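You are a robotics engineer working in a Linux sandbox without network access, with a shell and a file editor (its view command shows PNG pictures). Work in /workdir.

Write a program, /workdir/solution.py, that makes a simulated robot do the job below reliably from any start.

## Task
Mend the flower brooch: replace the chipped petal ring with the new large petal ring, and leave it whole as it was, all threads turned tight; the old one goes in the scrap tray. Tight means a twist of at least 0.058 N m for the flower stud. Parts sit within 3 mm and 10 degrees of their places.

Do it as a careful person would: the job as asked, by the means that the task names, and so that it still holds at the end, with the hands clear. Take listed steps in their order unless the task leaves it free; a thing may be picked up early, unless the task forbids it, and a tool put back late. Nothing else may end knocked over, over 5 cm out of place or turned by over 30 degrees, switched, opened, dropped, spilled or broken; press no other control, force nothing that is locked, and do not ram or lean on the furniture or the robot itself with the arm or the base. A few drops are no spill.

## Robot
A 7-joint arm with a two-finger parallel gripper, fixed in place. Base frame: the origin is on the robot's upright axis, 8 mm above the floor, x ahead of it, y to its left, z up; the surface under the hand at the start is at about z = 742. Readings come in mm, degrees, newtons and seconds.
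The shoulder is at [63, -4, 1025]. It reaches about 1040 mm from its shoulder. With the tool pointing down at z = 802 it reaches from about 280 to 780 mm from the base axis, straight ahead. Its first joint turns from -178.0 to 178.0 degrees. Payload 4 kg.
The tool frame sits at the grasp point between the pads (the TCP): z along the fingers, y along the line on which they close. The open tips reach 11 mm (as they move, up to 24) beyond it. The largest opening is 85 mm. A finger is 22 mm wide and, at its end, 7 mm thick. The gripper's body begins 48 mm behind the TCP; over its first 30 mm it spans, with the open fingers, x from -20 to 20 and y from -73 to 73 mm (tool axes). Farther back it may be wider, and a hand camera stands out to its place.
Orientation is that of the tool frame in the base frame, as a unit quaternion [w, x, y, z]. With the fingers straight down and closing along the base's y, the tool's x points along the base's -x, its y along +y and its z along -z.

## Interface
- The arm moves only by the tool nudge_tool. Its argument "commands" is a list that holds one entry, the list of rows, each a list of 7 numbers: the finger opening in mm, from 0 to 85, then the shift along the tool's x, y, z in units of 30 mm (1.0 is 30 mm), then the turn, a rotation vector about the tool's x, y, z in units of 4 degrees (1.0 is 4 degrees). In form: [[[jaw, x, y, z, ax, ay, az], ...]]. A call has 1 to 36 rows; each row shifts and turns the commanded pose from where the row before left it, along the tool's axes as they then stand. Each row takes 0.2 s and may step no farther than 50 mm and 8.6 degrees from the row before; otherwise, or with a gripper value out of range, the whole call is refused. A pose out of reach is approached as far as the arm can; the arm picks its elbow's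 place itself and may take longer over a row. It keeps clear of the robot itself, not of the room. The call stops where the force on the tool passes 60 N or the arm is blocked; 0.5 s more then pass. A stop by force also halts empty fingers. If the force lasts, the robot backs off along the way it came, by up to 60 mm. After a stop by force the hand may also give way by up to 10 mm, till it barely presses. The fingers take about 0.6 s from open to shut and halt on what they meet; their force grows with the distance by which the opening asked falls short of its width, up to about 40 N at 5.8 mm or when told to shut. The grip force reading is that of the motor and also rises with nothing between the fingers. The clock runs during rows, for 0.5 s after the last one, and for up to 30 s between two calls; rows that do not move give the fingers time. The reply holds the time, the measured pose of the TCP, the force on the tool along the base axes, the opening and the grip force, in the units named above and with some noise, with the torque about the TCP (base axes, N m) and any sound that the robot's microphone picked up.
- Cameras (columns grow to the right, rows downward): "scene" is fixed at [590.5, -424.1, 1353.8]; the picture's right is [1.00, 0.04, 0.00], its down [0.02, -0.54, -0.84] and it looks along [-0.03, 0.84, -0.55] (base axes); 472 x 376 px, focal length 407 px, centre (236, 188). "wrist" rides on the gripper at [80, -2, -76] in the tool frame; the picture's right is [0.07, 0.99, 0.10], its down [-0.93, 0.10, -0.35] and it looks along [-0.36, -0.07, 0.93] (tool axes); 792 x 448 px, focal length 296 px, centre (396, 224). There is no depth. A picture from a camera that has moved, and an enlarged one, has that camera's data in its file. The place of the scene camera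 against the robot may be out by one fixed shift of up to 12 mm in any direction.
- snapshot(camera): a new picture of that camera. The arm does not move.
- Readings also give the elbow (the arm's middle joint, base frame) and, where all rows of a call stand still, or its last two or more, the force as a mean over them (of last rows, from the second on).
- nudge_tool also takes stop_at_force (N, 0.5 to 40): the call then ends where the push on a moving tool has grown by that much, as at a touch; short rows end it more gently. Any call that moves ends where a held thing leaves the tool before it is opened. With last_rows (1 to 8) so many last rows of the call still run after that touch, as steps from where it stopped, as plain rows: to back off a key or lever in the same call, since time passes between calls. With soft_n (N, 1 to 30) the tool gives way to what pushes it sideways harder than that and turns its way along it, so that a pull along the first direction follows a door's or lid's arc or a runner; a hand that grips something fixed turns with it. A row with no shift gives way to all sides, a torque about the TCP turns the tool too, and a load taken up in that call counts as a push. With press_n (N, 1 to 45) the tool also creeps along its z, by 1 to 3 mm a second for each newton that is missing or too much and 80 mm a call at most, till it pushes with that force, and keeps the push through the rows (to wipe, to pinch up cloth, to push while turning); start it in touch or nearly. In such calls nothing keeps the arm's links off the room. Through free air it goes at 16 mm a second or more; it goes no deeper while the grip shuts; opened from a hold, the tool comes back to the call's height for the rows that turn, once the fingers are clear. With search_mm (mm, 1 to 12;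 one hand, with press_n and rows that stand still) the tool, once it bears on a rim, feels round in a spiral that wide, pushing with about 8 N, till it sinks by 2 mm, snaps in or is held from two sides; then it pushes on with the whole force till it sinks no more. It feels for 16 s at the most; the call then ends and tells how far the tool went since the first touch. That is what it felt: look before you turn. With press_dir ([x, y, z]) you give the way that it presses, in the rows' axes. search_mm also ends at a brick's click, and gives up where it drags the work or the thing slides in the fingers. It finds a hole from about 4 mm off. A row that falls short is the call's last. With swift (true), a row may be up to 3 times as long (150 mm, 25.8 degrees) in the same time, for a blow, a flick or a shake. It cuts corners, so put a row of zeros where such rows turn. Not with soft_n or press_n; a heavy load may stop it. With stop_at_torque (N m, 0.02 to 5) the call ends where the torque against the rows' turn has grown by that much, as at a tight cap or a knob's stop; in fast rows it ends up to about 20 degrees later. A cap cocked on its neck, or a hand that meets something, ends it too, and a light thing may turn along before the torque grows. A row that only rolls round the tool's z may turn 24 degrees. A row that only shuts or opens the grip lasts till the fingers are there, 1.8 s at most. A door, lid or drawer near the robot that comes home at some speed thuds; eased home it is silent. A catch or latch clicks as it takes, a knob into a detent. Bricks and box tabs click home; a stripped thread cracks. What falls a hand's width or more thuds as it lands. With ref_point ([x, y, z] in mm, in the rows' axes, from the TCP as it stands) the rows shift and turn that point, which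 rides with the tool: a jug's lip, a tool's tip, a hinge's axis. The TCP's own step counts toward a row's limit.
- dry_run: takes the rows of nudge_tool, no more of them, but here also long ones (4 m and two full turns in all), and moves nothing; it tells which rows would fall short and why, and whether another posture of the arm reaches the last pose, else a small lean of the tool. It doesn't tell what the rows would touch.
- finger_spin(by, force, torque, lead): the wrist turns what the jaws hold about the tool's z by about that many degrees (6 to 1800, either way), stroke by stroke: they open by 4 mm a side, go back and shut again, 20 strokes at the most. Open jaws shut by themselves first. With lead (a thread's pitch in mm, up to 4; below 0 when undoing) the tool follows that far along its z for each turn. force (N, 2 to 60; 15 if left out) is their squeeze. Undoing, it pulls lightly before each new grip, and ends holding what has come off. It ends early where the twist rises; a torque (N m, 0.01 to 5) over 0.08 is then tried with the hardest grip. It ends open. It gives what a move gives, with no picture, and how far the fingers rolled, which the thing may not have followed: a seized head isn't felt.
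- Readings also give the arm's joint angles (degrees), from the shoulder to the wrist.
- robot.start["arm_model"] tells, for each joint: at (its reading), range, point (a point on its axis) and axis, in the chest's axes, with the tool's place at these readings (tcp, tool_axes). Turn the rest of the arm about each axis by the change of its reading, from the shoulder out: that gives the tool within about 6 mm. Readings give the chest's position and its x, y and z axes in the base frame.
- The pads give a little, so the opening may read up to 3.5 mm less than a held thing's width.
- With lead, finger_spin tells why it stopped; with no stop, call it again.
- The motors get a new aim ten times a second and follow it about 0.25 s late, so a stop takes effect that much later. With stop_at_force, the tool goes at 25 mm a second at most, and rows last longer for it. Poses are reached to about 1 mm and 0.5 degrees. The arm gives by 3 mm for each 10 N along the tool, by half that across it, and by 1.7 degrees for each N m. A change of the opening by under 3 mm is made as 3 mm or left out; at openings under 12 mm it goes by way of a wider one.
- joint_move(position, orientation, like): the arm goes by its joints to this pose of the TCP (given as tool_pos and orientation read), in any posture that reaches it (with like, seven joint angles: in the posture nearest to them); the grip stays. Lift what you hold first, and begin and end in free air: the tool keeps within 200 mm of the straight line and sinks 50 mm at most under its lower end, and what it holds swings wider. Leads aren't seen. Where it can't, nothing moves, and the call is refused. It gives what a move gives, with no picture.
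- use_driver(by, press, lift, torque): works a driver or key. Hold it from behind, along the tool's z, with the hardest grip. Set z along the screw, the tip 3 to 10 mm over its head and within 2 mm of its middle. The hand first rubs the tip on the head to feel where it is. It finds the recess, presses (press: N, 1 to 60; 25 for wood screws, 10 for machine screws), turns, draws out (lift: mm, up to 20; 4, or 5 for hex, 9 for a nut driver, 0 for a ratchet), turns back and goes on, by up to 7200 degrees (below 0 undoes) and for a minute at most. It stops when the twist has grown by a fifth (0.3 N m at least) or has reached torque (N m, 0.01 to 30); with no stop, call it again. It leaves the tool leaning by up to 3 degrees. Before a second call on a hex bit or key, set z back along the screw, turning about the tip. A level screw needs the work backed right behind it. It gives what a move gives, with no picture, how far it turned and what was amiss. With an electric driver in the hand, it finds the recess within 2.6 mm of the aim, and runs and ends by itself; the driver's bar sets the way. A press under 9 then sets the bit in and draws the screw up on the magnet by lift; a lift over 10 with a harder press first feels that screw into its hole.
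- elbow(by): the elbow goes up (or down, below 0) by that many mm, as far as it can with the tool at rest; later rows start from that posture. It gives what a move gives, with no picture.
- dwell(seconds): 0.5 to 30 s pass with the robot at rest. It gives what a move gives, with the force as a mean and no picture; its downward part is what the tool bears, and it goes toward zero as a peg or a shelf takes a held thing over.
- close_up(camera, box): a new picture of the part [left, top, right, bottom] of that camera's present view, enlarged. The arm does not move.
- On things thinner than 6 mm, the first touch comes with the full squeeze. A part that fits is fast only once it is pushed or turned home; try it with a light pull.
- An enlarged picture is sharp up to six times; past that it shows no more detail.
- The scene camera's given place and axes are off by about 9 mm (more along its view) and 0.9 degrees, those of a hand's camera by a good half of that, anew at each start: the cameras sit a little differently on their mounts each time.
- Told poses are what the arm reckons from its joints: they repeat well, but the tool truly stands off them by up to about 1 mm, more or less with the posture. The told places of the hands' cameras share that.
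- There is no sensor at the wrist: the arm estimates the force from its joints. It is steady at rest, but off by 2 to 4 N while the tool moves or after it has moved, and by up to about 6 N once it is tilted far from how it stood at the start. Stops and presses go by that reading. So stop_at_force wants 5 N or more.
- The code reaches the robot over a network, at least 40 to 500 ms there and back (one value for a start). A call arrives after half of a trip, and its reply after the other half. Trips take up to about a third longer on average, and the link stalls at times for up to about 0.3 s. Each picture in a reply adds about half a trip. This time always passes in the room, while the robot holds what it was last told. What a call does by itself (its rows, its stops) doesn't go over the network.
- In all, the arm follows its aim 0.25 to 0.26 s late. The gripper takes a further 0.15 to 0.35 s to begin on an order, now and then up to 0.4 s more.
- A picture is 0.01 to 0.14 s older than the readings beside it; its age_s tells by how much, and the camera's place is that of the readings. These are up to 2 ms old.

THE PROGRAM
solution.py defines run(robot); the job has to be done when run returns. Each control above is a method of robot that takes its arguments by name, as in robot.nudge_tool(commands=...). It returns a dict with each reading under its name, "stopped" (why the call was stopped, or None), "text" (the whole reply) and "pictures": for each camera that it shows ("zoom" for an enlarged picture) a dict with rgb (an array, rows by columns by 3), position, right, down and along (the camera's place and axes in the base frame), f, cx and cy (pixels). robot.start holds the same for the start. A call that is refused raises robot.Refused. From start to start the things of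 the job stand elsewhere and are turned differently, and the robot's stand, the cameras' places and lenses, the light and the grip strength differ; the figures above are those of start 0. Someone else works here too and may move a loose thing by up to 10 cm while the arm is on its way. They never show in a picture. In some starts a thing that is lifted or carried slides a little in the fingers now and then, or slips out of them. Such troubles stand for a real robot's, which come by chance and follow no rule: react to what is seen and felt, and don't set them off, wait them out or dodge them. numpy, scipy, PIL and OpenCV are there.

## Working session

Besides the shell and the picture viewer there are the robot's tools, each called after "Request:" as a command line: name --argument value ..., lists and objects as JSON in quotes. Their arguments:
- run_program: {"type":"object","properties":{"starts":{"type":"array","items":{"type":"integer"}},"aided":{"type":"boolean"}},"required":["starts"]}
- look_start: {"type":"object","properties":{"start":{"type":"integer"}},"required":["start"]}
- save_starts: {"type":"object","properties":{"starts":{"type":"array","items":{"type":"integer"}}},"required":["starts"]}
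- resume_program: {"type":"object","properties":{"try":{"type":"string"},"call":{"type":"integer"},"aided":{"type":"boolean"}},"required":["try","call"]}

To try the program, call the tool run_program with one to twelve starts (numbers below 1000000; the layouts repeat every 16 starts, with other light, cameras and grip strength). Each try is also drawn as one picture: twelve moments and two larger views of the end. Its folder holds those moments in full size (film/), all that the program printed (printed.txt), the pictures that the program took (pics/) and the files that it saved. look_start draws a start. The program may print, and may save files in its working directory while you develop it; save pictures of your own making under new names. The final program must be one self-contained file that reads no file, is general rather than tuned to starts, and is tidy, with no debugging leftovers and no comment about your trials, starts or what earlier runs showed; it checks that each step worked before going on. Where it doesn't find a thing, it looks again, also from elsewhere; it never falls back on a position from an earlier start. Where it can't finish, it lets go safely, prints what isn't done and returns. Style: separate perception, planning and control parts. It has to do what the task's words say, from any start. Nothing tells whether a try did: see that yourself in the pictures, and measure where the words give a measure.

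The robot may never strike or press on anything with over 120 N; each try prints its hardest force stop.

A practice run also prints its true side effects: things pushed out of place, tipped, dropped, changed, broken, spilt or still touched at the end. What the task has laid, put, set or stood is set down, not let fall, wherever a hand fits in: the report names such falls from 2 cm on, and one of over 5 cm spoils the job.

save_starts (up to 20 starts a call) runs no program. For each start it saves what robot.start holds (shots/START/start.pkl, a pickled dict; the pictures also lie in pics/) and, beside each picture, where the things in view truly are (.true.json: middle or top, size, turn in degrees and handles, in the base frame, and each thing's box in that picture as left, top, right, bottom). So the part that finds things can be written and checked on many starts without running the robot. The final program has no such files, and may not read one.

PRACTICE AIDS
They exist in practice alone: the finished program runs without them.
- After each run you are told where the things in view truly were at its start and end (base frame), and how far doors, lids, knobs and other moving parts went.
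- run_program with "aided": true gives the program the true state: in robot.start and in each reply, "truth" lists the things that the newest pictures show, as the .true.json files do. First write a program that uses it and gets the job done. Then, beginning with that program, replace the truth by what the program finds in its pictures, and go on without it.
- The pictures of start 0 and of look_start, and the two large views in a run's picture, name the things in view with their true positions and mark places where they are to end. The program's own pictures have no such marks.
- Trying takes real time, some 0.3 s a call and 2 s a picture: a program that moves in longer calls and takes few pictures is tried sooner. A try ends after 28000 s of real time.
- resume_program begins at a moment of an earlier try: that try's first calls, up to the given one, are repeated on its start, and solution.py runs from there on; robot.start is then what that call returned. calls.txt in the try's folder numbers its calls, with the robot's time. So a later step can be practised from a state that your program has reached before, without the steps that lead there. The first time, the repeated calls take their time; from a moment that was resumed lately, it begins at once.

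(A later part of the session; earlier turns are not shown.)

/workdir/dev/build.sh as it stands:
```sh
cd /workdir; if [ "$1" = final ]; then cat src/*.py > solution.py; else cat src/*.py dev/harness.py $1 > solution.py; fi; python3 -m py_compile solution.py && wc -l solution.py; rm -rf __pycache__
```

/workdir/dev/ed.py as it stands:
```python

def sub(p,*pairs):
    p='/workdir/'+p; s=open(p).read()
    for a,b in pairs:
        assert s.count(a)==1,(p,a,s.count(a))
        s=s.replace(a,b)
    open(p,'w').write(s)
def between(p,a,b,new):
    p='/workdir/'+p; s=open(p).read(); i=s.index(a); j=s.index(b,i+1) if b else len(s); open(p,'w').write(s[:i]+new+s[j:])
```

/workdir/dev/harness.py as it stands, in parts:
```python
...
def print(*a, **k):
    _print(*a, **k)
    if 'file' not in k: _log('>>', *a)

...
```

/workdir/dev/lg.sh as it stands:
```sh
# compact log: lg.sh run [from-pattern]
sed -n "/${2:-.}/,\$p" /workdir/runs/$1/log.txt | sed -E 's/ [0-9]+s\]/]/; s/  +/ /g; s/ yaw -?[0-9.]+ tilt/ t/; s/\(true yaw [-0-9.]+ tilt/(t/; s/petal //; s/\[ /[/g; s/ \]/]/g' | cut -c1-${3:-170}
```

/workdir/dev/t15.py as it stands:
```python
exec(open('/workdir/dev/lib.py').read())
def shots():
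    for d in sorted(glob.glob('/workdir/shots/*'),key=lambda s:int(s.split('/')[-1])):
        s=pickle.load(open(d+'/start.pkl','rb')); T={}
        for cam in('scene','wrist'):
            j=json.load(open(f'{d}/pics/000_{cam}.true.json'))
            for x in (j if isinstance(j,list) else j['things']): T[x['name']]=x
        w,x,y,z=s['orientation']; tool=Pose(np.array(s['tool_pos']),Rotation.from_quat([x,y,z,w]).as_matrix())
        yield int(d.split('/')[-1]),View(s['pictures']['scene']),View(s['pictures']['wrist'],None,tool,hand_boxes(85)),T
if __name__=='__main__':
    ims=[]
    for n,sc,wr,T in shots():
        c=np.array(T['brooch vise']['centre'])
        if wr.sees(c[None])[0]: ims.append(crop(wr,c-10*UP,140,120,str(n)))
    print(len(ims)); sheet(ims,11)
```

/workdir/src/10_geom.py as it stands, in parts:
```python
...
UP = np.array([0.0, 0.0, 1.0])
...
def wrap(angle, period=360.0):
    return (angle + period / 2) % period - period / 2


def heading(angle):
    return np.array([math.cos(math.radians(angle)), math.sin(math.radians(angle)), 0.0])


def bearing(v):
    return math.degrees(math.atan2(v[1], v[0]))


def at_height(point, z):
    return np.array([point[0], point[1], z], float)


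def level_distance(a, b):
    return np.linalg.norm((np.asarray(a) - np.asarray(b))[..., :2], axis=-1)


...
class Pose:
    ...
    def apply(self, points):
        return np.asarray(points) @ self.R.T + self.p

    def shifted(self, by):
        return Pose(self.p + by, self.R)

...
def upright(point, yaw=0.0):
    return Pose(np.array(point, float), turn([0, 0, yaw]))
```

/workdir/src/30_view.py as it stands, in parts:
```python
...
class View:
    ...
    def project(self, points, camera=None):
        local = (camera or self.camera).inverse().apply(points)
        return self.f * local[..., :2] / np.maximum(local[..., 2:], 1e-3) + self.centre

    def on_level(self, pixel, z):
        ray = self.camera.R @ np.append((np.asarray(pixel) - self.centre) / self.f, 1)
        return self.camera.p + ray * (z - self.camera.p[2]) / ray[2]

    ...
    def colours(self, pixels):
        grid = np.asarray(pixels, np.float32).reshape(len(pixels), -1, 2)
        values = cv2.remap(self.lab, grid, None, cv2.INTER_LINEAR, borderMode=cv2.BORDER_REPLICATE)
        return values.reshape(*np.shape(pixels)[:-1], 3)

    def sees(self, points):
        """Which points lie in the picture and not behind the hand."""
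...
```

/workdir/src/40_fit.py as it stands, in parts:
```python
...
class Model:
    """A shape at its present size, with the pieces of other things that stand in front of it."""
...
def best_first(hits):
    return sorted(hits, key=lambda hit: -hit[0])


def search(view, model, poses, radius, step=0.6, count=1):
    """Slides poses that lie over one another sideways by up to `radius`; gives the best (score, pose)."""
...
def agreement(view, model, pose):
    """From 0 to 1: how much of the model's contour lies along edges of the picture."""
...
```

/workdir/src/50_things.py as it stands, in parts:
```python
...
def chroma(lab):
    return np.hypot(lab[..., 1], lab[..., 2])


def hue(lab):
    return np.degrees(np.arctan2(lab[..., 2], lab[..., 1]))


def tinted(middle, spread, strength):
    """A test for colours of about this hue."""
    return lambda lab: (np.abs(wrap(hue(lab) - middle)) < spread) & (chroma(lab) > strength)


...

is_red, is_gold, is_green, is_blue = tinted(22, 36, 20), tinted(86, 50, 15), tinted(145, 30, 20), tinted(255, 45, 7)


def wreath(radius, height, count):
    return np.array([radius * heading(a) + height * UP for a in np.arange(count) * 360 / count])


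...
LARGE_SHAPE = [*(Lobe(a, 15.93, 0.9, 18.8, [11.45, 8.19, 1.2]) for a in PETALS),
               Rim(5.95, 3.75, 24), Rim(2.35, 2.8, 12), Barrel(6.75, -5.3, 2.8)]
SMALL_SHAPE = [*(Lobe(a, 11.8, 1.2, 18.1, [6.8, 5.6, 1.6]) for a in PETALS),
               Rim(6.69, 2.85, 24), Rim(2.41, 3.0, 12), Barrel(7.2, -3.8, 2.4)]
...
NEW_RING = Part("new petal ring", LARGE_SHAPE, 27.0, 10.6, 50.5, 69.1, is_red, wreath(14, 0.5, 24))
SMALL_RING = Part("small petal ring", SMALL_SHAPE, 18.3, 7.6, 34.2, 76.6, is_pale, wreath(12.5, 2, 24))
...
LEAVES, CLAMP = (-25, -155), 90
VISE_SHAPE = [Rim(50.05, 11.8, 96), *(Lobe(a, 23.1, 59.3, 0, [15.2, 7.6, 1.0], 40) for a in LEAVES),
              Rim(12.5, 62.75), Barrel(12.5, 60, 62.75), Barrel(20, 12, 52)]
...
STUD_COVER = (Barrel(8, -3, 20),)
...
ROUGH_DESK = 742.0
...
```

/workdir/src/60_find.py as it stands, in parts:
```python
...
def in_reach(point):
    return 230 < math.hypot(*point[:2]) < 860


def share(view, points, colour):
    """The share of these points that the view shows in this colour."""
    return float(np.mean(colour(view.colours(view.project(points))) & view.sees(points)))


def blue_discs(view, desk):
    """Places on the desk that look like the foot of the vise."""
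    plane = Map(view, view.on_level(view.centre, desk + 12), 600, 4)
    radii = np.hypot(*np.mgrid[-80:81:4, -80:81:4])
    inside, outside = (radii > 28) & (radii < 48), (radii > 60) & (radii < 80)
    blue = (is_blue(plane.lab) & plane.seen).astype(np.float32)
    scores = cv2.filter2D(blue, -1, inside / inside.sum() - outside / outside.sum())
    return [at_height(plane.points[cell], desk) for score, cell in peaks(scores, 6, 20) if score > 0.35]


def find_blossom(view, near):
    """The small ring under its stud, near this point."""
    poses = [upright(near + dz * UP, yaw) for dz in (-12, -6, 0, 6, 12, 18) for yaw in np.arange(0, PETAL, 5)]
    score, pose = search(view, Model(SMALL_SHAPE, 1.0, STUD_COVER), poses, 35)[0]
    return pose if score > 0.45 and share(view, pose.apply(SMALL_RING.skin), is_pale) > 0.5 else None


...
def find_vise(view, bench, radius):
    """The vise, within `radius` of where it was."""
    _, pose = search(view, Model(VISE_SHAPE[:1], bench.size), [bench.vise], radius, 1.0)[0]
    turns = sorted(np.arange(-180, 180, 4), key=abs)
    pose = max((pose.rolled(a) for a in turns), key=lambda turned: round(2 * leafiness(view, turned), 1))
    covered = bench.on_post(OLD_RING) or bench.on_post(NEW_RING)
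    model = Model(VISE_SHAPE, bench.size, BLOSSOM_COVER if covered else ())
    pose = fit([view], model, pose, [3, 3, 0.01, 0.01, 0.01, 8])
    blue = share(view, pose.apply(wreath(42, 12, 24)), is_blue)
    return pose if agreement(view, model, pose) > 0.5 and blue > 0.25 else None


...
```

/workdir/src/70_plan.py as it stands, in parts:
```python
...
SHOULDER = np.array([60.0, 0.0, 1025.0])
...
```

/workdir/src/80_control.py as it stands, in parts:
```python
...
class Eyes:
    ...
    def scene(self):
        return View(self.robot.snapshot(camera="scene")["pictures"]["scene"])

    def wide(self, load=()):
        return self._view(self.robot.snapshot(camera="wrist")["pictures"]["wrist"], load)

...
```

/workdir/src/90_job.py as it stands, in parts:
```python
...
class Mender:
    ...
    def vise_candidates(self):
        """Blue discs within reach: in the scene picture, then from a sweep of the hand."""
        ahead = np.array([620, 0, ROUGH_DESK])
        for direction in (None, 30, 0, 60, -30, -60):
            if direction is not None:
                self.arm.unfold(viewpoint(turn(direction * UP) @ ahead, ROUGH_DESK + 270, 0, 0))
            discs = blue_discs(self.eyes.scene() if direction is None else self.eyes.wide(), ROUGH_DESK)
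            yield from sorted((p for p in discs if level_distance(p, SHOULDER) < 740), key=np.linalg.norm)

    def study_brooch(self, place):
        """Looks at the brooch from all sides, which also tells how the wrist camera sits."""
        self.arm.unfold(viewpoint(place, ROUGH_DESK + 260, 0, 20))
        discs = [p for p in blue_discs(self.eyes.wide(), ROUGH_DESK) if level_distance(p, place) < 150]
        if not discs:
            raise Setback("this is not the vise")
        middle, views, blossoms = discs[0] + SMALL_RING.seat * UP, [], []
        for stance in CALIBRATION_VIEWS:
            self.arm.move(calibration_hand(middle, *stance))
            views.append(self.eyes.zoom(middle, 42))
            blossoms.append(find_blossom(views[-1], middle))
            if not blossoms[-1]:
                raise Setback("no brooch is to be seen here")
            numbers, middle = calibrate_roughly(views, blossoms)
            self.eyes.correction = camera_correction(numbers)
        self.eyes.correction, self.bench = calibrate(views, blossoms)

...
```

View /workdir/pics/m.png

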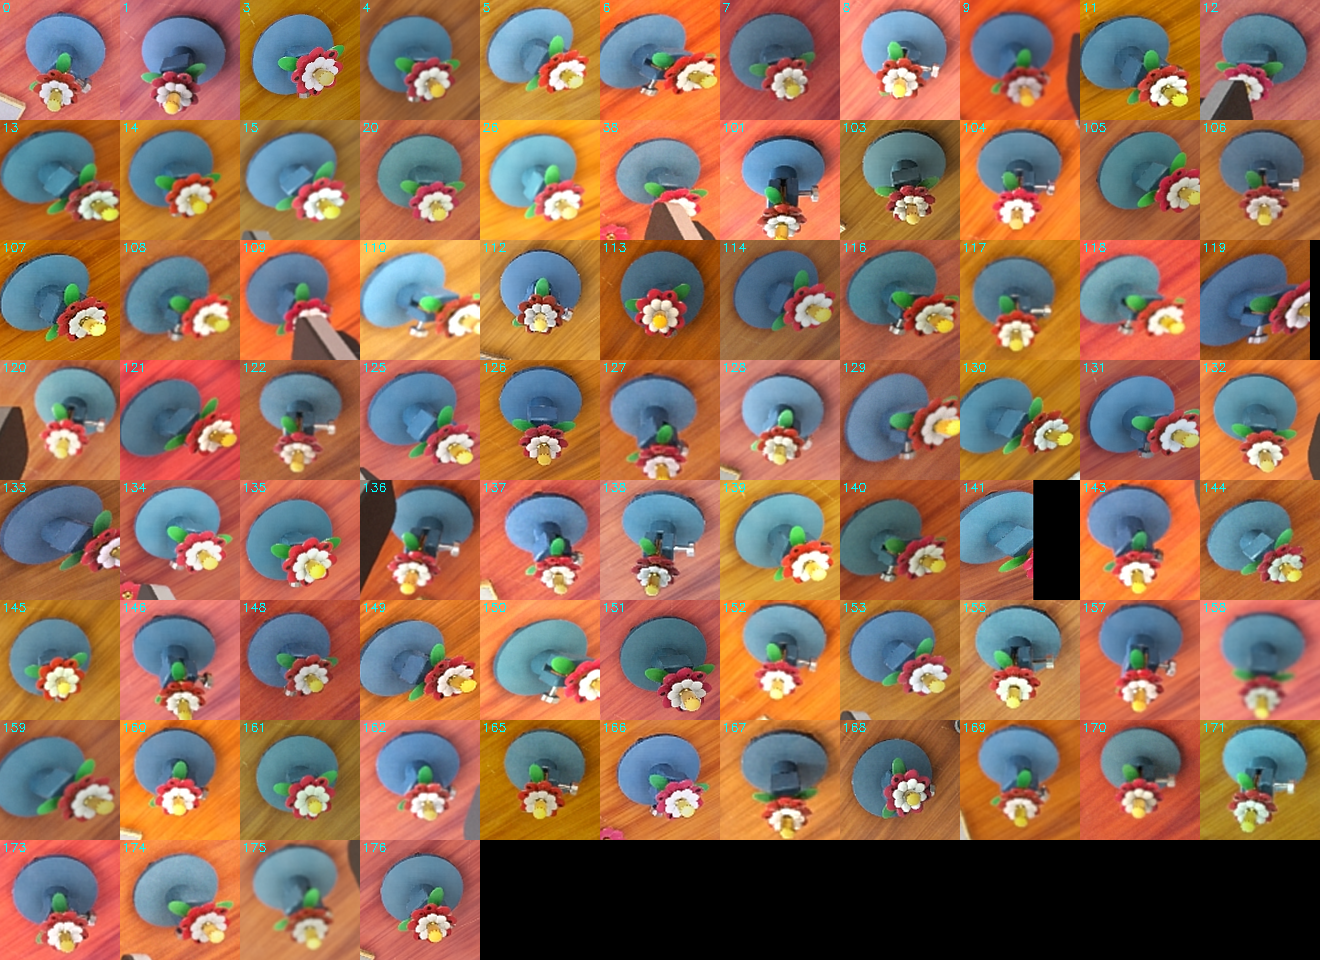

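```bash
cd /workdir && cat > dev/t16.py <<'E'
__name__='x'; exec(open('/workdir/dev/t15.py').read())
D={}
def add(k,n,v,pts):
    s=v.sees(pts)
    if s.sum()>=max(2,len(pts)/2): D.setdefault(k,[]).append((n,*np.median(v.colours(v.project(pts))[s],0)))
for n,sc,wr,T in shots():
  for tag,v in (('w',wr),('s',sc)):
    t=T['brooch vise']; size=t['size'][0]/100; vise=upright([*t['centre'][:2],t['foot_top_z'][0]],t['yaw'])
    if not v.sees(vise.p[None])[0]: continue
    s,p=search(v,Model(VISE_SHAPE[:1],size),[vise],35,1.0)[0]; off=p.p-vise.p
    a=bearing(v.camera.p-p.p)
    add(tag+'vise',n,v,np.array([p.p+40*heading(a+d)+12*UP for d in range(-60,61,15)]))
    add(tag+'desk',n,v,np.array([p.p+75*heading(a+d) for d in range(-90,91,15)]))
    if tag=='s': continue
    s,q=search(v,Model(SMALL_SHAPE,size,STUD_COVER),[p.shifted(76.6*size*UP)],8)[0]; w=q.shifted(-76.6*size*UP)
    if s>.3:
        add('small',n,v,np.array([q.p+13*heading(a+d)+2*UP for d in range(-90,91,15)]))
        add('old',n,v,np.array([q.p+22*heading(a+d)-4*UP for d in range(-70,71,10)]))
        add('stud',n,v,q.apply(wreath(2,18,6)))
        l=min(LEAVES,key=lambda l:abs(wrap(l+w.yaw-a)))
        add('leaf',n,v,w.apply([r*heading(l+d)+60*UP for d in(-4,0,4) for r in(29,32)]))
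    if 'scrap tray' in T: add('tray',n,v,np.array(T['scrap tray']['centre'])+off+wreath(25,0,12))
    if 'large petal ring' in T:
        t=T['large petal ring']; s,q=search(v,Model(LARGE_SHAPE,size),[upright(t['centre']+off,t['yaw'])],12)[0]
        if s>.3: add('new',n,v,q.apply(NEW_RING.skin))
import matplotlib; matplotlib.use('Agg'); import matplotlib.pyplot as plt
plt.figure(figsize=(9,8))
for k,x in D.items():
    x=np.array(x); plt.plot(x[:,2],x[:,3],'.',label=k); h=hue(x[:,1:]); m=hue(x[:,1:].mean(0)); h=wrap(h-m)+m; c=chroma(x[:,1:])
    print(k,len(x),'L',x[:,1].min().round(),x[:,1].max().round(),'hue',np.sort(h)[[0,1,-2,-1]].round(),'chroma',np.sort(c)[[0,1,-2,-1]].round(),x[[h.argmin(),h.argmax(),c.argmin(),c.argmax(),x[:,1].argmin(),x[:,1].argmax()],0])
plt.legend(); plt.grid(); plt.axis('equal'); plt.tight_layout(); plt.savefig('/workdir/pics/m.png',dpi=80)
E
python3 dev/t16.py
```

```text
Traceback (most recent call last):
  File "/workdir/dev/t16.py", line 26, in <module>
    import matplotlib; matplotlib.use('Agg'); import matplotlib.pyplot as plt
    ^^^^^^^^^^^^^^^^^
ModuleNotFoundError: No module named 'matplotlib'
```

View /workdir/pics/m.png

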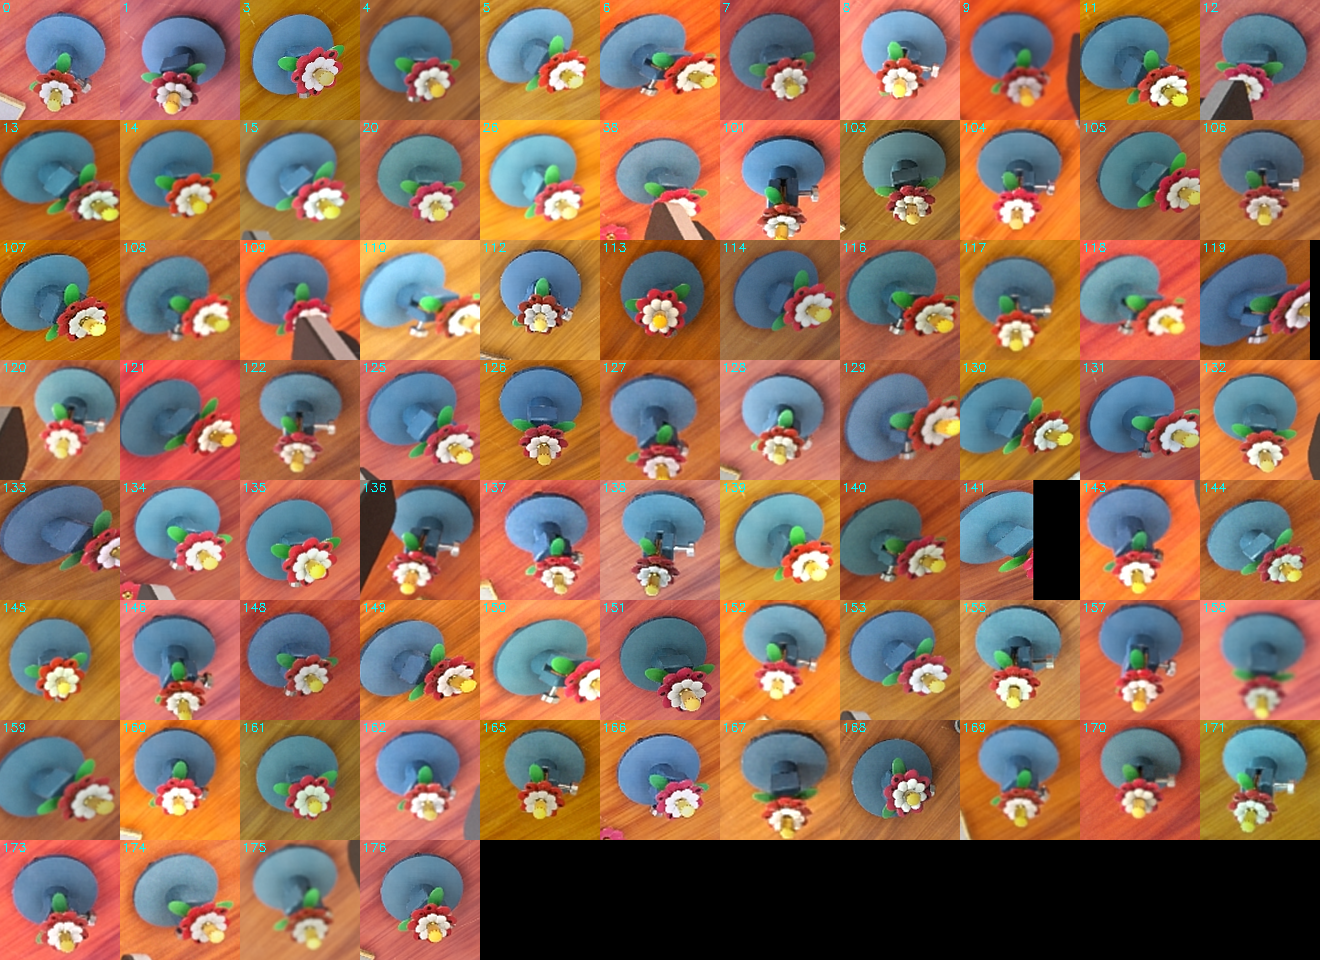

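```bash
cd /workdir && sed -i -e '/^import matplotlib/d' -e '/^plt\./d' -e "s/ plt.plot(x\[:,2\],x\[:,3\],'.',label=k);//" -e "s/'chroma',/'a',np.sort(x[:,2])[[0,-1]].round(),'b',np.sort(x[:,3])[[0,-1]].round(),'chroma',/" dev/t16.py && python3 dev/t16.py
```

```text
wvise 89 L 38.0 84.0 hue [-152. -151.  -90.  -78.] a [-18.   1.] b [-32.  -5.] chroma [ 5. 12. 30. 32.] [ 20. 164. 164.   2. 164. 110.]
wdesk 89 L 42.0 82.0 hue [15. 22. 79. 82.] a [ 8. 61.] b [10. 74.] chroma [35. 36. 76. 76.] [  1. 171. 138.  26. 113. 110.]
small 70 L 74.0 100.0 hue [-66. -54. 252. 263.] a [-10.   9.] b [-6. 16.] chroma [ 0.  0. 14. 17.] [  3. 153. 150. 145.   9. 150.]
old 70 L 37.0 60.0 hue [ 3. 15. 43. 46.] a [25. 64.] b [ 2. 47.] chroma [32. 36. 69. 73.] [166. 130. 112. 139. 140.  26.]
stud 67 L 74.0 99.0 hue [ 86.  87. 110. 113.] a [-26.   5.] b [ 9. 82.] chroma [ 9. 27. 80. 83.] [  9. 171. 110. 113. 114. 110.]
leaf 70 L 41.0 90.0 hue [134. 136. 149. 154.] a [-62. -24.] b [21. 53.] chroma [33. 38. 75. 82.] [121. 166. 103. 139. 103. 110.]
tray 52 L 38.0 81.0 hue [-54. -28. 167. 233.] a [-10.   9.] b [-3. 13.] chroma [ 1.  1. 13. 14.] [112. 138. 153. 165. 161.  26.]
new 58 L 40.0 62.0 hue [ 7. 15. 41. 42.] a [39. 72.] b [ 8. 56.] chroma [49. 52. 83. 84.] [166. 145. 112.   6. 140. 110.]
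svise 96 L 36.0 63.0 hue [-149. -147.  -87.  -83.] a [-14.   4.] b [-36.  -6.] chroma [10. 11. 34. 36.] [140. 123. 115. 123. 168. 165.]
sdesk 96 L 37.0 63.0 hue [17. 21. 76. 78.] a [11. 57.] b [12. 65.] chroma [30. 35. 79. 85.] [  7. 126. 162. 143. 111. 147.]
```

```bash
cd /workdir && cat > /tmp/e.py <<'E'
exec(open('/workdir/dev/ed.py').read())
sub('src/50_things.py',("""is_red, is_gold, is_green, is_blue = tinted(22, 36, 20), tinted(86, 50, 15), tinted(145, 30, 20), tinted(255, 45, 7)
""",'''def is_cool(lab):
    """Blue, teal or grey, as against the warm colours of wood."""
    return (lab[..., 2] < 9) & (lab[..., 1] + lab[..., 2] < 10)


def is_gold(lab):
    return tinted(88, 52, 12)(lab) | (lab[..., 0] > 95)


is_red, is_green = tinted(22, 42, 15), tinted(145, 30, 20)
'''))
between('src/60_find.py','def blue_discs','def find_blossom','''def vise_feet(view):
    """Places on the desk that look like the round foot of the vise, the likeliest first."""
    middle = view.on_level(view.centre, ROUGH_DESK)
    hits = search(view, Model(VISE_SHAPE[:1]), [upright(middle + dz * UP) for dz in (-10, 5, 20)], 650, 2.5, 8)
    return [pose.p for score, pose in hits if score > 0.3 and in_reach(pose.p) and is_vise_coloured(view, pose)]


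def is_vise_coloured(view, pose):
    return share(view, pose.apply(wreath(40, 12, 24)), is_cool) > 0.2


''')
sub('src/60_find.py',("""    blue = share(view, pose.apply(wreath(42, 12, 24)), is_blue)
    return pose if agreement(view, model, pose) > 0.5 and blue > 0.25 else None""","""    return pose if agreement(view, model, pose) > (0.5 if is_vise_coloured(view, pose) else 0.7) else None"""))
E
python3 /tmp/e.py; grep -n -B2 -A3 "def find_blossom" src/60_find.py; cat > dev/t17.py <<'E'
__name__='x'; exec(open('/workdir/dev/t15.py').read())
R={'w':[],'s':[]}
for n,sc,wr,T in shots():
  for tag,v in (('w',wr),('s',sc)):
    c=np.array(T['brooch vise']['centre'])
    if v.sees(c-30*UP+wreath(50,0,12)).mean()<.9: continue
    middle = v.on_level(v.centre, ROUGH_DESK)
    hits = search(v, Model(VISE_SHAPE[:1]), [upright(middle + dz * UP) for dz in (-10, 5, 20)], 650, 2.5, 8)
    hits=[(s,p) for s,p in hits if in_reach(p.p) and is_vise_coloured(v,p)]
    g=[(s,level_distance(p.p,c)) for s,p in hits if level_distance(p.p,c)<60]; f=[s for s,p in hits if level_distance(p.p,c)>=60]
    R[tag].append((n,*(g[0] if g else (0,0)),max(f,default=0)))
for k,x in R.items():
    x=np.array(x); print(k,len(x),'\n',x[np.argsort(x[:,1])[:4]],'\n',x[np.argsort(-x[:,3])[:3]],x[:,2].max())
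E
python3 dev/t17.py
```

```text
21-
22-
23:def find_blossom(view, near):
24-    """The small ring under its stud, near this point."""
25-    poses = [upright(near + dz * UP, yaw) for dz in (-12, -6, 0, 6, 12, 18) for yaw in np.arange(0, PETAL, 5)]
26-    score, pose = search(view, Model(SMALL_SHAPE, 1.0, STUD_COVER), poses, 35)[0]
w 77 
 [[  8.     0.58  10.15   0.56]
 [  4.     0.6    7.08   0.57]
 [135.     0.6   13.29   0.53]
 [  7.     0.61   8.67   0.53]] 
 [[152.     0.84  19.23   0.64]
 [  3.     0.66   3.69   0.62]
 [166.     0.75   7.28   0.62]] 24.423604830151636
s 96 
 [[141.     0.58  16.47   0.51]
 [163.     0.62  11.77   0.  ]
 [109.     0.62   7.97   0.5 ]
 [111.     0.63  52.68   0.  ]] 
 [[176.     0.81  32.71   0.8 ]
 [133.     0.87   9.1    0.64]
 [152.     0.87  14.78   0.64]] 52.68425391015354
```

```bash
cd /workdir && cat > /tmp/e.py <<'E'
exec(open('/workdir/dev/ed.py').read())
between('src/60_find.py','def vise_feet','def find_blossom','''def blueness(view, vise):
    """How much bluer or greener than grey the foot of a vise at this pose shows."""
    return -np.percentile(view.colours(view.project(vise.apply(wreath(40, 12, 24))))[:, 1:].sum(1), 35)


def vise_feet(view):
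    """Places on the desk that look like the round, blue foot of the vise, the likeliest first."""
    poses = [upright(view.on_level(view.centre, ROUGH_DESK + dz)) for dz in (0, 12)]
    hits = [(score + 0.015 * min(blueness(view, pose), 25), pose.p)
            for score, pose in search(view, Model(VISE_SHAPE[:1]), poses, 650, 2.5, 12)]
    return [point for score, point in best_first(hits) if score > 0.5 and in_reach(point)]


''')
sub('src/60_find.py',("(0.5 if is_vise_coloured(view, pose) else 0.7)","(0.5 if blueness(view, pose) > -10 else 0.7)"))
between('src/50_things.py','def is_cool','def is_gold','')
sub('src/90_job.py',('''"""Blue discs within reach: in the scene picture, then from a sweep of the hand."""''','''"""Where the vise may stand: by the scene picture, then from a sweep of the hand."""'''),
("""            discs = blue_discs(self.eyes.scene() if direction is None else self.eyes.wide(), ROUGH_DESK)
            yield from sorted((p for p in discs if level_distance(p, SHOULDER) < 740), key=np.linalg.norm)
""","""            feet = vise_feet(self.eyes.scene() if direction is None else self.eyes.wide())
            yield from [foot for foot in feet if level_distance(foot, SHOULDER) < 740][:2]
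"""),
("""        discs = [p for p in blue_discs(self.eyes.wide(), ROUGH_DESK) if level_distance(p, place) < 150]
        if not discs:""","""        feet = [foot for foot in vise_feet(self.eyes.wide()) if level_distance(foot, place) < 150]
        if not feet:"""),("discs[0] + SMALL_RING.seat * UP","at_height(feet[0], ROUGH_DESK + SMALL_RING.seat)"))
E
python3 /tmp/e.py; cat > dev/t17.py <<'E'
__name__='x'; exec(open('/workdir/dev/t15.py').read())
R={'w':[],'s':[]}
for n,sc,wr,T in shots():
  for tag,v in (('w',wr),('s',sc)):
    c=np.array(T['brooch vise']['centre'])
    if v.sees(c-30*UP+wreath(50,0,12)).mean()<.9: continue
    f=vise_feet(v); d=[round(level_distance(p,c)) for p in f]; R[tag].append(d[0] if d else 999)
    if not d or d[0]>(25 if tag=='w' else 50): print(n,tag,d)
print({k:(len(x),np.median(x),max(x)) for k,x in R.items()})
E
python3 dev/t17.py; sh dev/lg.sh 017_start34 . 150 | grep -B4 -A14 slipped
```

```text
{'w': (77, np.float64(8.0), 19), 's': (96, np.float64(18.0), 48)}
[65] TAKE_UP flower stud
[68] meas flower [68] [504.8 458.8 881.8] t 0.0 [0.66] HELD [-0.1 -0.1 19.4] tilt 0.6 w 13.7 ERR [-0.2 -0.2 -0.2] yaw 6.6 (t 0)
[68] SET_DOWN [443. 567.7 754.2]
[71] ! nudge_tool stopped in row 7: the held thing left the tool; the commanded pose is now the measured one []
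[71] >> Trying again: a part slipped from the fingers.
[71] RECOVER
[75] meas flower [75] [449.5 569.8 761.3] t 0.0 [0.93] ERR [0.5 -0.2 -0.7] yaw 7.0 (t 0)
[78] meas flower [75, 78] [449.4 569.5 762.] t 0.0 [0.94, 0.86] ERR [0.4 -0.5 0.] yaw 7.0 (t 0)
[81] meas small [81] [504.7 460. 828.3] t 0.2 [0.9] ERR [-0.3 0. -0.7] yaw -0.4 (t 0)
[84] meas small [81, 84] [504.7 460.1 828.] t 0.4 [0.9, 0.87] ERR [-0.3 0.1 -1.] yaw -0.4 (t 0)
[87] TAKE_UP small ring
[90] meas small [90] [504.1 460.3 859.3] t 0.8 [0.83] HELD [-0.7 0.3 21.5] tilt 0.9 w 33.1 ERR [0.1 0.3 -0.7] yaw -0.3 (t 0)
[90] SET_DOWN [392.9 517.5 754.2]
[94] meas small [94] [393.5 517.3 787.7] t 0.3 [0.85] HELD [-0.8 -0.2 21.5] tilt 0.9 w 33.1 ERR [-0.5 0.3 -1.3] yaw 0.5 (t 1)
[97] feel 6 -> -0.5 calls 1 F [0.9, 2.4, 0.6]
[100] meas small [100] [393.4 516.5 757.2] t 0.2 [0.94] ERR [0.4 -0.5 -0.8] yaw 0.4 (t 0)
[103] meas chipped [103] [504.8 460. 821.2] t 0.5 [0.8] ERR [-0.2 0. 0.2] yaw -0.3 (t 0)
[106] meas chipped [103, 106] [504.7 460. 821.2] t 0.4 [0.8, 0.77] ERR [-0.3 0. 0.2] yaw -0.3 (t 0)
[110] TAKE_UP chipped ring
--
[166] MOUNT
[172] still 172 0.92
[173] meas small [173] [504.6 459.7 859.9] t 0.2 [0.83] HELD [-0.4 0. 21.4] tilt 1.1 w 33.1 ERR [-0.4 -0.3 -1.1] yaw 0.6 (t 1)
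[174] ! nudge_tool stopped in row 2: the held thing left the tool; the commanded pose is now the measured one []
[174] >> Trying again: a part slipped from the fingers.
[174] RECOVER
[178] meas small [178] [500.3 459.6 837.3] t 90.4 [0.67] ERR [0.3 -0.4 -0.7] yaw -9.0 (t 87)
[181] meas small [178, 181] [499.9 459.9 837.8] t 88.5 [0.72, 0.83] ERR [-0.1 -0.1 -0.2] yaw -6.7 (t 87)
[184] spot small 184 45 [] TRUE [500.0, 460.0, 838.0] t 87
[184] meas small [184] [500.4 459.9 838.7] t 90.4 [0.72] ERR [0.4 -0.1 0.7] yaw -7.8 (t 87)
[187] meas small [184, 187] [500.1 459.7 838.1] t 88.5 [0.71, 0.82] ERR [0.1 -0.3 0.1] yaw -6.6 (t 87)
[190] TAKE_UP small ring
[193] meas small [193] [500.6 459. 869.9] t 86.9 [0.76] HELD [3.3 0.1 17.2] tilt 88.2 w 33.1 ERR [0.6 -0. -1.1] yaw -5.7 (t 87)
[193] SET_DOWN [392.9 517.6 754.2]
[197] meas small [197] [393.3 517.7 798.] t 65.6 [0.86] HELD [3.1 0.2 17.5] tilt 89.3 w 33.1 ERR [0.3 -0.3 -1.] yaw 8.6 (t 65)
[200] feel 6 -> -0.9 calls 1 F [1.7, 1.2, -0.5]
[203] meas small [203] [397.2 510.5 757.7] t 0.8 [0.87] ERR [0.2 0.5 -0.3] yaw 0.4 (t 0)
[206] meas small [206] [397.3 510.2 758.3] t 0.3 [0.93] ERR [0.3 0.2 0.3] yaw 0.5 (t 0)
[209] meas small [206, 209] [397.3 510.3 757.5] t 0.2 [0.93, 0.93] ERR [0.3 0.3 -0.5] yaw 0.4 (t 0)
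```

```bash
cd /workdir && sh dev/build.sh
```

```text
1717 solution.py
```

Request:
run_program --starts '[158,175,110,164,121,138,38,171]' --aided true

```text
start 158: the program ran to its end; ended at 840 s after 281 calls; force stops 0; side effects: none; picture: runs/022_start158/film.png
truly, at the start (base frame, mm): brooch vise middle [558.0, 407.0, 791.0], turned -89.0 degrees; large petal ring middle [593.0, 219.0, 763.0], turned -155.0 degrees; small petal ring middle [558.0, 407.0, 824.0], turned -89.0 degrees; flower stud middle [558.0, 407.0, 837.0], turned 159.0 degrees; chipped petal ring middle [558.0, 407.0, 817.0], turned -89.0 degrees; brooch scrap top [345.0, 539.0, 751.0], turned -24.0 degrees; scrap tray middle [345.0, 539.0, 758.0], turned -24.0 degrees
truly, at the end (base frame, mm): brooch vise middle [558.0, 407.0, 791.0], turned -88.0 degrees; large petal ring middle [558.0, 407.0, 816.0], turned -134.0 degrees; small petal ring middle [558.0, 407.0, 824.0], turned -88.0 degrees; flower stud middle [558.0, 407.0, 836.0], turned -135.0 degrees; chipped petal ring middle [346.0, 539.0, 756.0], turned -103.0 degrees; brooch scrap top [345.0, 539.0, 751.0], turned -24.0 degrees; petal holder middle [593.0, 185.0, 755.0], turned -12.0 degrees; label printer print button middle [751.0, 647.0, 835.0], slid to -0.0 (shut 0.0, open 2.0); scrap tray middle [345.0, 539.0, 758.0], turned -24.0 degrees; label printer power button middle [706.0, 698.0, 835.0], slid to -0.0 (shut 0.0, open 2.0); leaflet middle [892.0, 511.0, 942.0], turned -51.0 degrees; label printer middle [743.0, 684.0, 790.0], turned -48.0 degrees; label printer lid middle [784.0, 721.0, 845.0], turned to -0.0 degrees (shut 0.0, open 100.0); label roll middle [783.0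, 720.0, 792.0], turned -138.0 degrees; tape roll middle [887.0, 579.0, 1230.0], turned -48.0 degrees
truly, parts that move: label printer print button slides from 0 (shut) to 2 (open) mm: -0 at the start, -0 to -0 on the way, -0 at the end; label printer power button slides from 0 (shut) to 2 (open) mm: -0 at the start, -0 to -0 on the way, -0 at the end; label printer lid turns from 0 (shut) to 100 (open) degrees: -0 at the start, -0 to -0 on the way, -0 at the end; code scanner power button slides from 0 (shut) to 2 (open) mm: -0 at the start, -0 to -0 on the way, -0 at the end; seal embosser handle turns from 0 (shut) to 18 (open) degrees: -0 at the start, -0 to -0 on the way, -0 at the end
Trying again: the flower stud is not in the fingers.
The brooch is mended and the chipped ring is in the scrap tray.

start 175: the program ran to its end; ended at 727 s after 245 calls; force stops 0; side effects: none; picture: runs/022_start175/film.png
truly, at the start (base frame, mm): brooch vise middle [492.0, 514.0, 796.0], turned -35.0 degrees; large petal ring middle [580.0, 375.0, 767.0], turned -68.0 degrees; small petal ring middle [492.0, 514.0, 829.0], turned -35.0 degrees; flower stud middle [492.0, 514.0, 842.0], turned -35.0 degrees; chipped petal ring middle [492.0, 514.0, 822.0], turned -35.0 degrees; brooch scrap top [334.0, 609.0, 755.0], turned -27.0 degrees; scrap tray middle [334.0, 609.0, 762.0], turned -27.0 degrees
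truly, at the end (base frame, mm): brooch vise middle [492.0, 514.0, 796.0], turned -35.0 degrees; large petal ring middle [492.0, 514.0, 822.0], turned -36.0 degrees; small petal ring middle [492.0, 514.0, 829.0], turned -36.0 degrees; flower stud middle [492.0, 514.0, 842.0], turned -38.0 degrees; chipped petal ring middle [335.0, 610.0, 760.0], turned 52.0 degrees; brooch scrap top [334.0, 609.0, 755.0], turned -27.0 degrees; scrap tray middle [334.0, 609.0, 762.0], turned -27.0 degrees; petal holder middle [585.0, 355.0, 759.0], turned -34.0 degrees; label printer print button middle [674.0, 813.0, 838.0], slid to -0.0 (shut 0.0, open 2.0); leaflet middle [828.0, 682.0, 945.0], turned -38.0 degrees; label printer power button middle [621.0, 855.0, 838.0], slid to -0.0 (shut 0.0, open 2.0); label printer middle [660.0, 848.0, 793.0], turned -38.0 degrees
truly, parts that move: label printer power button slides from 0 (shut) to 2 (open) mm: -0 at the start, -0 to -0 on the way, -0 at the end; label printer lid turns from 0 (shut) to 100 (open) degrees: -0 at the start, -0 to -0 on the way, -0 at the end; code scanner power button slides from 0 (shut) to 2 (open) mm: -0 at the start, -0 to -0 on the way, -0 at the end; label printer print button slides from 0 (shut) to 2 (open) mm: -0 at the start, -0 to -0 on the way, -0 at the end; seal embosser handle turns from 0 (shut) to 18 (open) degrees: -0 at the start, -0 to -0 on the way, -0 at the end
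The brooch is mended and the chipped ring is in the scrap tray.

start 110: the program ran to its end; ended at 734 s after 246 calls; force stops 0; side effects: none; picture: runs/022_start110/film.png
truly, at the start (base frame, mm): brooch vise middle [558.0, 407.0, 791.0], turned -89.0 degrees; large petal ring middle [593.0, 219.0, 763.0], turned -155.0 degrees; small petal ring middle [558.0, 407.0, 824.0], turned -89.0 degrees; flower stud middle [558.0, 407.0, 837.0], turned 159.0 degrees; chipped petal ring middle [558.0, 407.0, 817.0], turned -89.0 degrees; brooch scrap top [345.0, 539.0, 751.0], turned -24.0 degrees; petal holder middle [593.0, 185.0, 755.0], turned -12.0 degrees
truly, at the end (base frame, mm): brooch vise middle [558.0, 407.0, 791.0], turned -89.0 degrees; large petal ring middle [558.0, 407.0, 816.0], turned -179.0 degrees; small petal ring middle [558.0, 407.0, 824.0], turned -89.0 degrees; flower stud middle [558.0, 407.0, 836.0], turned -109.0 degrees; chipped petal ring middle [347.0, 539.0, 756.0], turned -102.0 degrees; brooch scrap top [345.0, 539.0, 751.0], turned -24.0 degrees; petal holder middle [593.0, 185.0, 755.0], turned -12.0 degrees; label printer print button middle [751.0, 647.0, 835.0], slid to -0.0 (shut 0.0, open 2.0); scrap tray middle [345.0, 539.0, 758.0], turned -24.0 degrees; label printer power button middle [706.0, 698.0, 835.0], slid to -0.0 (shut 0.0, open 2.0); leaflet middle [892.0, 511.0, 942.0], turned -51.0 degrees; label printer middle [743.0, 684.0, 790.0], turned -48.0 degrees; label printer lid middle [784.0, 721.0, 845.0], turned to -0.0 degrees (shut 0.0, open 100.0); label roll middle [783.0, 720.0, 792.0], turned -138.0 degrees; tape roll middle [887.0, 579.0, 1230.0], turned -48.0 degrees
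truly, parts that move: label printer print button slides from 0 (shut) to 2 (open) mm: -0 at the start, -0 to -0 on the way, -0 at the end; label printer power button slides from 0 (shut) to 2 (open) mm: -0 at the start, -0 to -0 on the way, -0 at the end; label printer lid turns from 0 (shut) to 100 (open) degrees: -0 at the start, -0 to -0 on the way, -0 at the end; code scanner power button slides from 0 (shut) to 2 (open) mm: -0 at the start, -0 to -0 on the way, -0 at the end; seal embosser handle turns from 0 (shut) to 18 (open) degrees: -0 at the start, -0 to -0 on the way, -0 at the end
The brooch is mended and the chipped ring is in the scrap tray.

start 164: the program ran to its end; ended at 732 s after 250 calls; force stops 0; side effects: none; picture: runs/022_start164/film.png
truly, at the start (base frame, mm): brooch vise middle [511.0, 437.0, 795.0], turned -91.0 degrees; large petal ring middle [647.0, 244.0, 768.0], turned -29.0 degrees; small petal ring middle [511.0, 437.0, 828.0], turned -91.0 degrees; flower stud middle [511.0, 437.0, 840.0], turned -91.0 degrees; chipped petal ring middle [511.0, 437.0, 820.0], turned -91.0 degrees; brooch scrap top [331.0, 502.0, 755.0], turned -55.0 degrees; scrap tray middle [331.0, 502.0, 762.0], turned -55.0 degrees
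truly, at the end (base frame, mm): brooch vise middle [511.0, 437.0, 795.0], turned -91.0 degrees; large petal ring middle [511.0, 436.0, 820.0], turned -1.0 degrees; small petal ring middle [511.0, 436.0, 828.0], turned -91.0 degrees; flower stud middle [511.0, 437.0, 840.0], turned -25.0 degrees; chipped petal ring middle [330.0, 502.0, 761.0], turned 48.0 degrees; brooch scrap top [331.0, 502.0, 755.0], turned -55.0 degrees; scrap tray middle [331.0, 502.0, 762.0], turned -55.0 degrees; petal holder middle [646.0, 258.0, 760.0], turned -35.0 degrees; label printer print button middle [701.0, 722.0, 839.0], slid to -0.0 (shut 0.0, open 2.0); leaflet middle [851.0, 596.0, 946.0], turned -39.0 degrees; label printer power button middle [648.0, 764.0, 839.0], slid to -0.0 (shut 0.0, open 2.0); label printer middle [687.0, 757.0, 794.0], turned -39.0 degrees; label printer lid middle [722.0, 800.0, 849.0], turned to -0.0 degrees (shut 0.0, open 100.0)
truly, parts that move: label printer print button slides from 0 (shut) to 2 (open) mm: -0 at the start, -0 to -0 on the way, -0 at the end; label printer power button slides from 0 (shut) to 2 (open) mm: -0 at the start, -0 to -0 on the way, -0 at the end; label printer lid turns from 0 (shut) to 100 (open) degrees: -0 at the start, -0 to -0 on the way, -0 at the end
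The brooch is mended and the chipped ring is in the scrap tray.

start 121: the program ran to its end; ended at 896 s after 305 calls; force stops 0; side effects: none; picture: runs/022_start121/film.png
truly, at the start (base frame, mm): brooch vise middle [488.0, 478.0, 787.0], turned -31.0 degrees; large petal ring middle [594.0, 212.0, 750.0], turned 142.0 degrees; small petal ring middle [488.0, 478.0, 819.0], turned -31.0 degrees; flower stud middle [488.0, 478.0, 830.0], turned -31.0 degrees; chipped petal ring middle [488.0, 478.0, 811.0], turned -31.0 degrees; brooch scrap top [343.0, 570.0, 748.0], turned -33.0 degrees
truly, at the end (base frame, mm): brooch vise middle [488.0, 478.0, 787.0], turned -31.0 degrees; large petal ring middle [488.0, 478.0, 811.0], turned 59.0 degrees; small petal ring middle [488.0, 477.0, 819.0], turned -31.0 degrees; flower stud middle [488.0, 478.0, 830.0], turned -28.0 degrees; chipped petal ring middle [344.0, 569.0, 754.0], turned -67.0 degrees; brooch scrap top [343.0, 570.0, 748.0], turned -33.0 degrees; scrap tray middle [343.0, 570.0, 755.0], turned -33.0 degrees; petal holder middle [650.0, 382.0, 752.0], turned -74.0 degrees; label printer print button middle [688.0, 743.0, 832.0], slid to -0.0 (shut 0.0, open 2.0); leaflet middle [828.0, 606.0, 939.0], turned -43.0 degrees; label printer power button middle [639.0, 789.0, 832.0], slid to -0.0 (shut 0.0, open 2.0); label printer middle [677.0, 779.0, 787.0], turned -43.0 degrees; label printer lid middle [715.0, 819.0, 842.0], turned to -0.0 degrees (shut 0.0, open 100.0)
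truly, parts that move: label printer print button slides from 0 (shut) to 2 (open) mm: -0 at the start, -0 to -0 on the way, -0 at the end; label printer power button slides from 0 (shut) to 2 (open) mm: -0 at the start, -0 to -0 on the way, -0 at the end; label printer lid turns from 0 (shut) to 100 (open) degrees: -0 at the start, -0 to -0 on the way, -0 at the end; code scanner power button slides from 0 (shut) to 2 (open) mm: -0 at the start, -0 to -0 on the way, -0 at the end; seal embosser handle turns from 0 (shut) to 18 (open) degrees: -0 at the start, -0 to -0 on the way, -0 at the end
Trying again: a part slipped from the fingers.
The brooch is mended and the chipped ring is in the scrap tray.

start 138: the program ran to its end; ended at 751 s after 254 calls; force stops 0; side effects: none; picture: runs/022_start138/film.png
truly, at the start (base frame, mm): brooch vise middle [557.0, 324.0, 797.0], turned -4.0 degrees; large petal ring middle [649.0, 152.0, 769.0], turned -137.0 degrees; small petal ring middle [557.0, 324.0, 830.0], turned -4.0 degrees; flower stud middle [557.0, 324.0, 842.0], turned -164.0 degrees; chipped petal ring middle [557.0, 324.0, 822.0], turned -4.0 degrees; brooch scrap top [387.0, 395.0, 757.0], turned -82.0 degrees; scrap tray middle [387.0, 395.0, 764.0], turned -82.0 degrees
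truly, at the end (base frame, mm): brooch vise middle [557.0, 324.0, 797.0], turned -4.0 degrees; large petal ring middle [558.0, 323.0, 822.0], turned -140.0 degrees; small petal ring middle [557.0, 324.0, 830.0], turned -5.0 degrees; flower stud middle [557.0, 324.0, 842.0], turned -18.0 degrees; chipped petal ring middle [387.0, 397.0, 763.0], turned 47.0 degrees; brooch scrap top [387.0, 395.0, 757.0], turned -82.0 degrees; petal holder middle [624.0, 167.0, 762.0], turned -61.0 degrees; scrap tray middle [387.0, 395.0, 764.0], turned -82.0 degrees; label printer print button middle [770.0, 558.0, 841.0], slid to -0.0 (shut 0.0, open 2.0); leaflet middle [898.0, 416.0, 948.0], turned -51.0 degrees; label printer power button middle [727.0, 611.0, 841.0], slid to -0.0 (shut 0.0, open 2.0); label printer middle [763.0, 595.0, 796.0], turned -51.0 degrees; label printer lid middle [806.0, 630.0, 851.0], turned to -0.0 degrees (shut 0.0, open 100.0); label roll middle [804.0, 629.0, 797.0], turned -141.0 degrees
truly, parts that move: label printer power button slides from 0 (shut) to 2 (open) mm: -0 at the start, -0 to -0 on the way, -0 at the end; label printer lid turns from 0 (shut) to 100 (open) degrees: -0 at the start, -0 to -0 on the way, -0 at the end; code scanner power button slides from 0 (shut) to 2 (open) mm: -0 at the start, -0 to -0 on the way, -0 at the end; label printer print button slides from 0 (shut) to 2 (open) mm: -0 at the start, -0 to -0 on the way, -0 at the end; seal embosser handle turns from 0 (shut) to 18 (open) degrees: -0 at the start, -0 to -0 on the way, -0 at the end
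The brooch is mended and the chipped ring is in the scrap tray.

start 38: the program ran to its end; ended at 796 s after 280 calls; force stops 0; side effects: none; picture: runs/022_start38/film.png
truly, at the start (base frame, mm): brooch vise middle [574.0, 362.0, 797.0], turned -95.0 degrees; large petal ring middle [689.0, 327.0, 761.0], turned 143.0 degrees; small petal ring middle [574.0, 362.0, 829.0], turned -95.0 degrees; flower stud middle [574.0, 362.0, 841.0], turned -95.0 degrees; chipped petal ring middle [574.0, 362.0, 822.0], turned -95.0 degrees; brooch scrap top [497.0, 586.0, 759.0], turned -54.0 degrees
truly, at the end (base frame, mm): brooch vise middle [573.0, 362.0, 797.0], turned -95.0 degrees; large petal ring middle [574.0, 362.0, 822.0], turned 130.0 degrees; small petal ring middle [574.0, 362.0, 829.0], turned -95.0 degrees; flower stud middle [573.0, 362.0, 841.0], turned -29.0 degrees; chipped petal ring middle [497.0, 584.0, 765.0], turned 47.0 degrees; brooch scrap top [497.0, 586.0, 759.0], turned -54.0 degrees; petal holder middle [787.0, 291.0, 763.0], turned -21.0 degrees; scrap tray middle [497.0, 586.0, 766.0], turned -54.0 degrees
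truly, parts that move: label printer power button slides from 0 (shut) to 2 (open) mm: -0 at the start, -0 to -0 on the way, -0 at the end; label printer print button slides from 0 (shut) to 2 (open) mm: -0 at the start, -0 to -0 on the way, -0 at the end; code scanner power button slides from 0 (shut) to 2 (open) mm: -0 at the start, -0 to -0 on the way, -0 at the end; label printer lid turns from 0 (shut) to 100 (open) degrees: -0 at the start, -0 to -0 on the way, -0 at the end; seal embosser handle turns from 0 (shut) to 18 (open) degrees: -0 at the start, -0 to -0 on the way, -0 at the end
Trying again: the small petal ring did not go on the post.
The brooch is mended and the chipped ring is in the scrap tray.

start 171: the program ran to its end; ended at 786 s after 270 calls; force stops 0; side effects: none; picture: runs/022_start171/film.png
truly, at the start (base frame, mm): brooch vise middle [552.0, 254.0, 793.0], turned 1.0 degrees; large petal ring middle [738.0, 128.0, 765.0], turned 56.0 degrees; small petal ring middle [552.0, 254.0, 827.0], turned 1.0 degrees; flower stud middle [552.0, 254.0, 840.0], turned 112.0 degrees; chipped petal ring middle [552.0, 254.0, 819.0], turned 1.0 degrees; brooch scrap top [419.0, 399.0, 753.0], turned -41.0 degrees; scrap tray middle [419.0, 399.0, 759.0], turned -41.0 degrees
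truly, at the end (base frame, mm): brooch vise middle [552.0, 254.0, 793.0], turned 2.0 degrees; large petal ring middle [552.0, 254.0, 819.0], turned 91.0 degrees; small petal ring middle [552.0, 254.0, 827.0], turned 1.0 degrees; flower stud middle [552.0, 254.0, 839.0], turned 62.0 degrees; chipped petal ring middle [419.0, 403.0, 758.0], turned 117.0 degrees; brooch scrap top [419.0, 399.0, 753.0], turned -41.0 degrees; scrap tray middle [419.0, 399.0, 759.0], turned -41.0 degrees; petal holder middle [764.0, 158.0, 757.0], turned -78.0 degrees; leaflet middle [942.0, 439.0, 943.0], turned -46.0 degrees; label printer print button middle [808.0, 579.0, 836.0], slid to -0.0 (shut 0.0, open 2.0)
truly, parts that move: label printer print button slides from 0 (shut) to 2 (open) mm: -0 at the start, -0 to -0 on the way, -0 at the end; label printer power button slides from 0 (shut) to 2 (open) mm: -0 at the start, -0 to -0 on the way, -0 at the end; label printer lid turns from 0 (shut) to 100 (open) degrees: -0 at the start, -0 to -0 on the way, -0 at the end; code scanner power button slides from 0 (shut) to 2 (open) mm: -0 at the start, -0 to -0 on the way, -0 at the end; earring drawer slides from 0 (shut) to 392 (open) mm: 0 at the start, 0 to 0 on the way, 0 at the end
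Trying again: the new petal ring did not go on the post.
The brooch is mended and the chipped ring is in the scrap tray.
```

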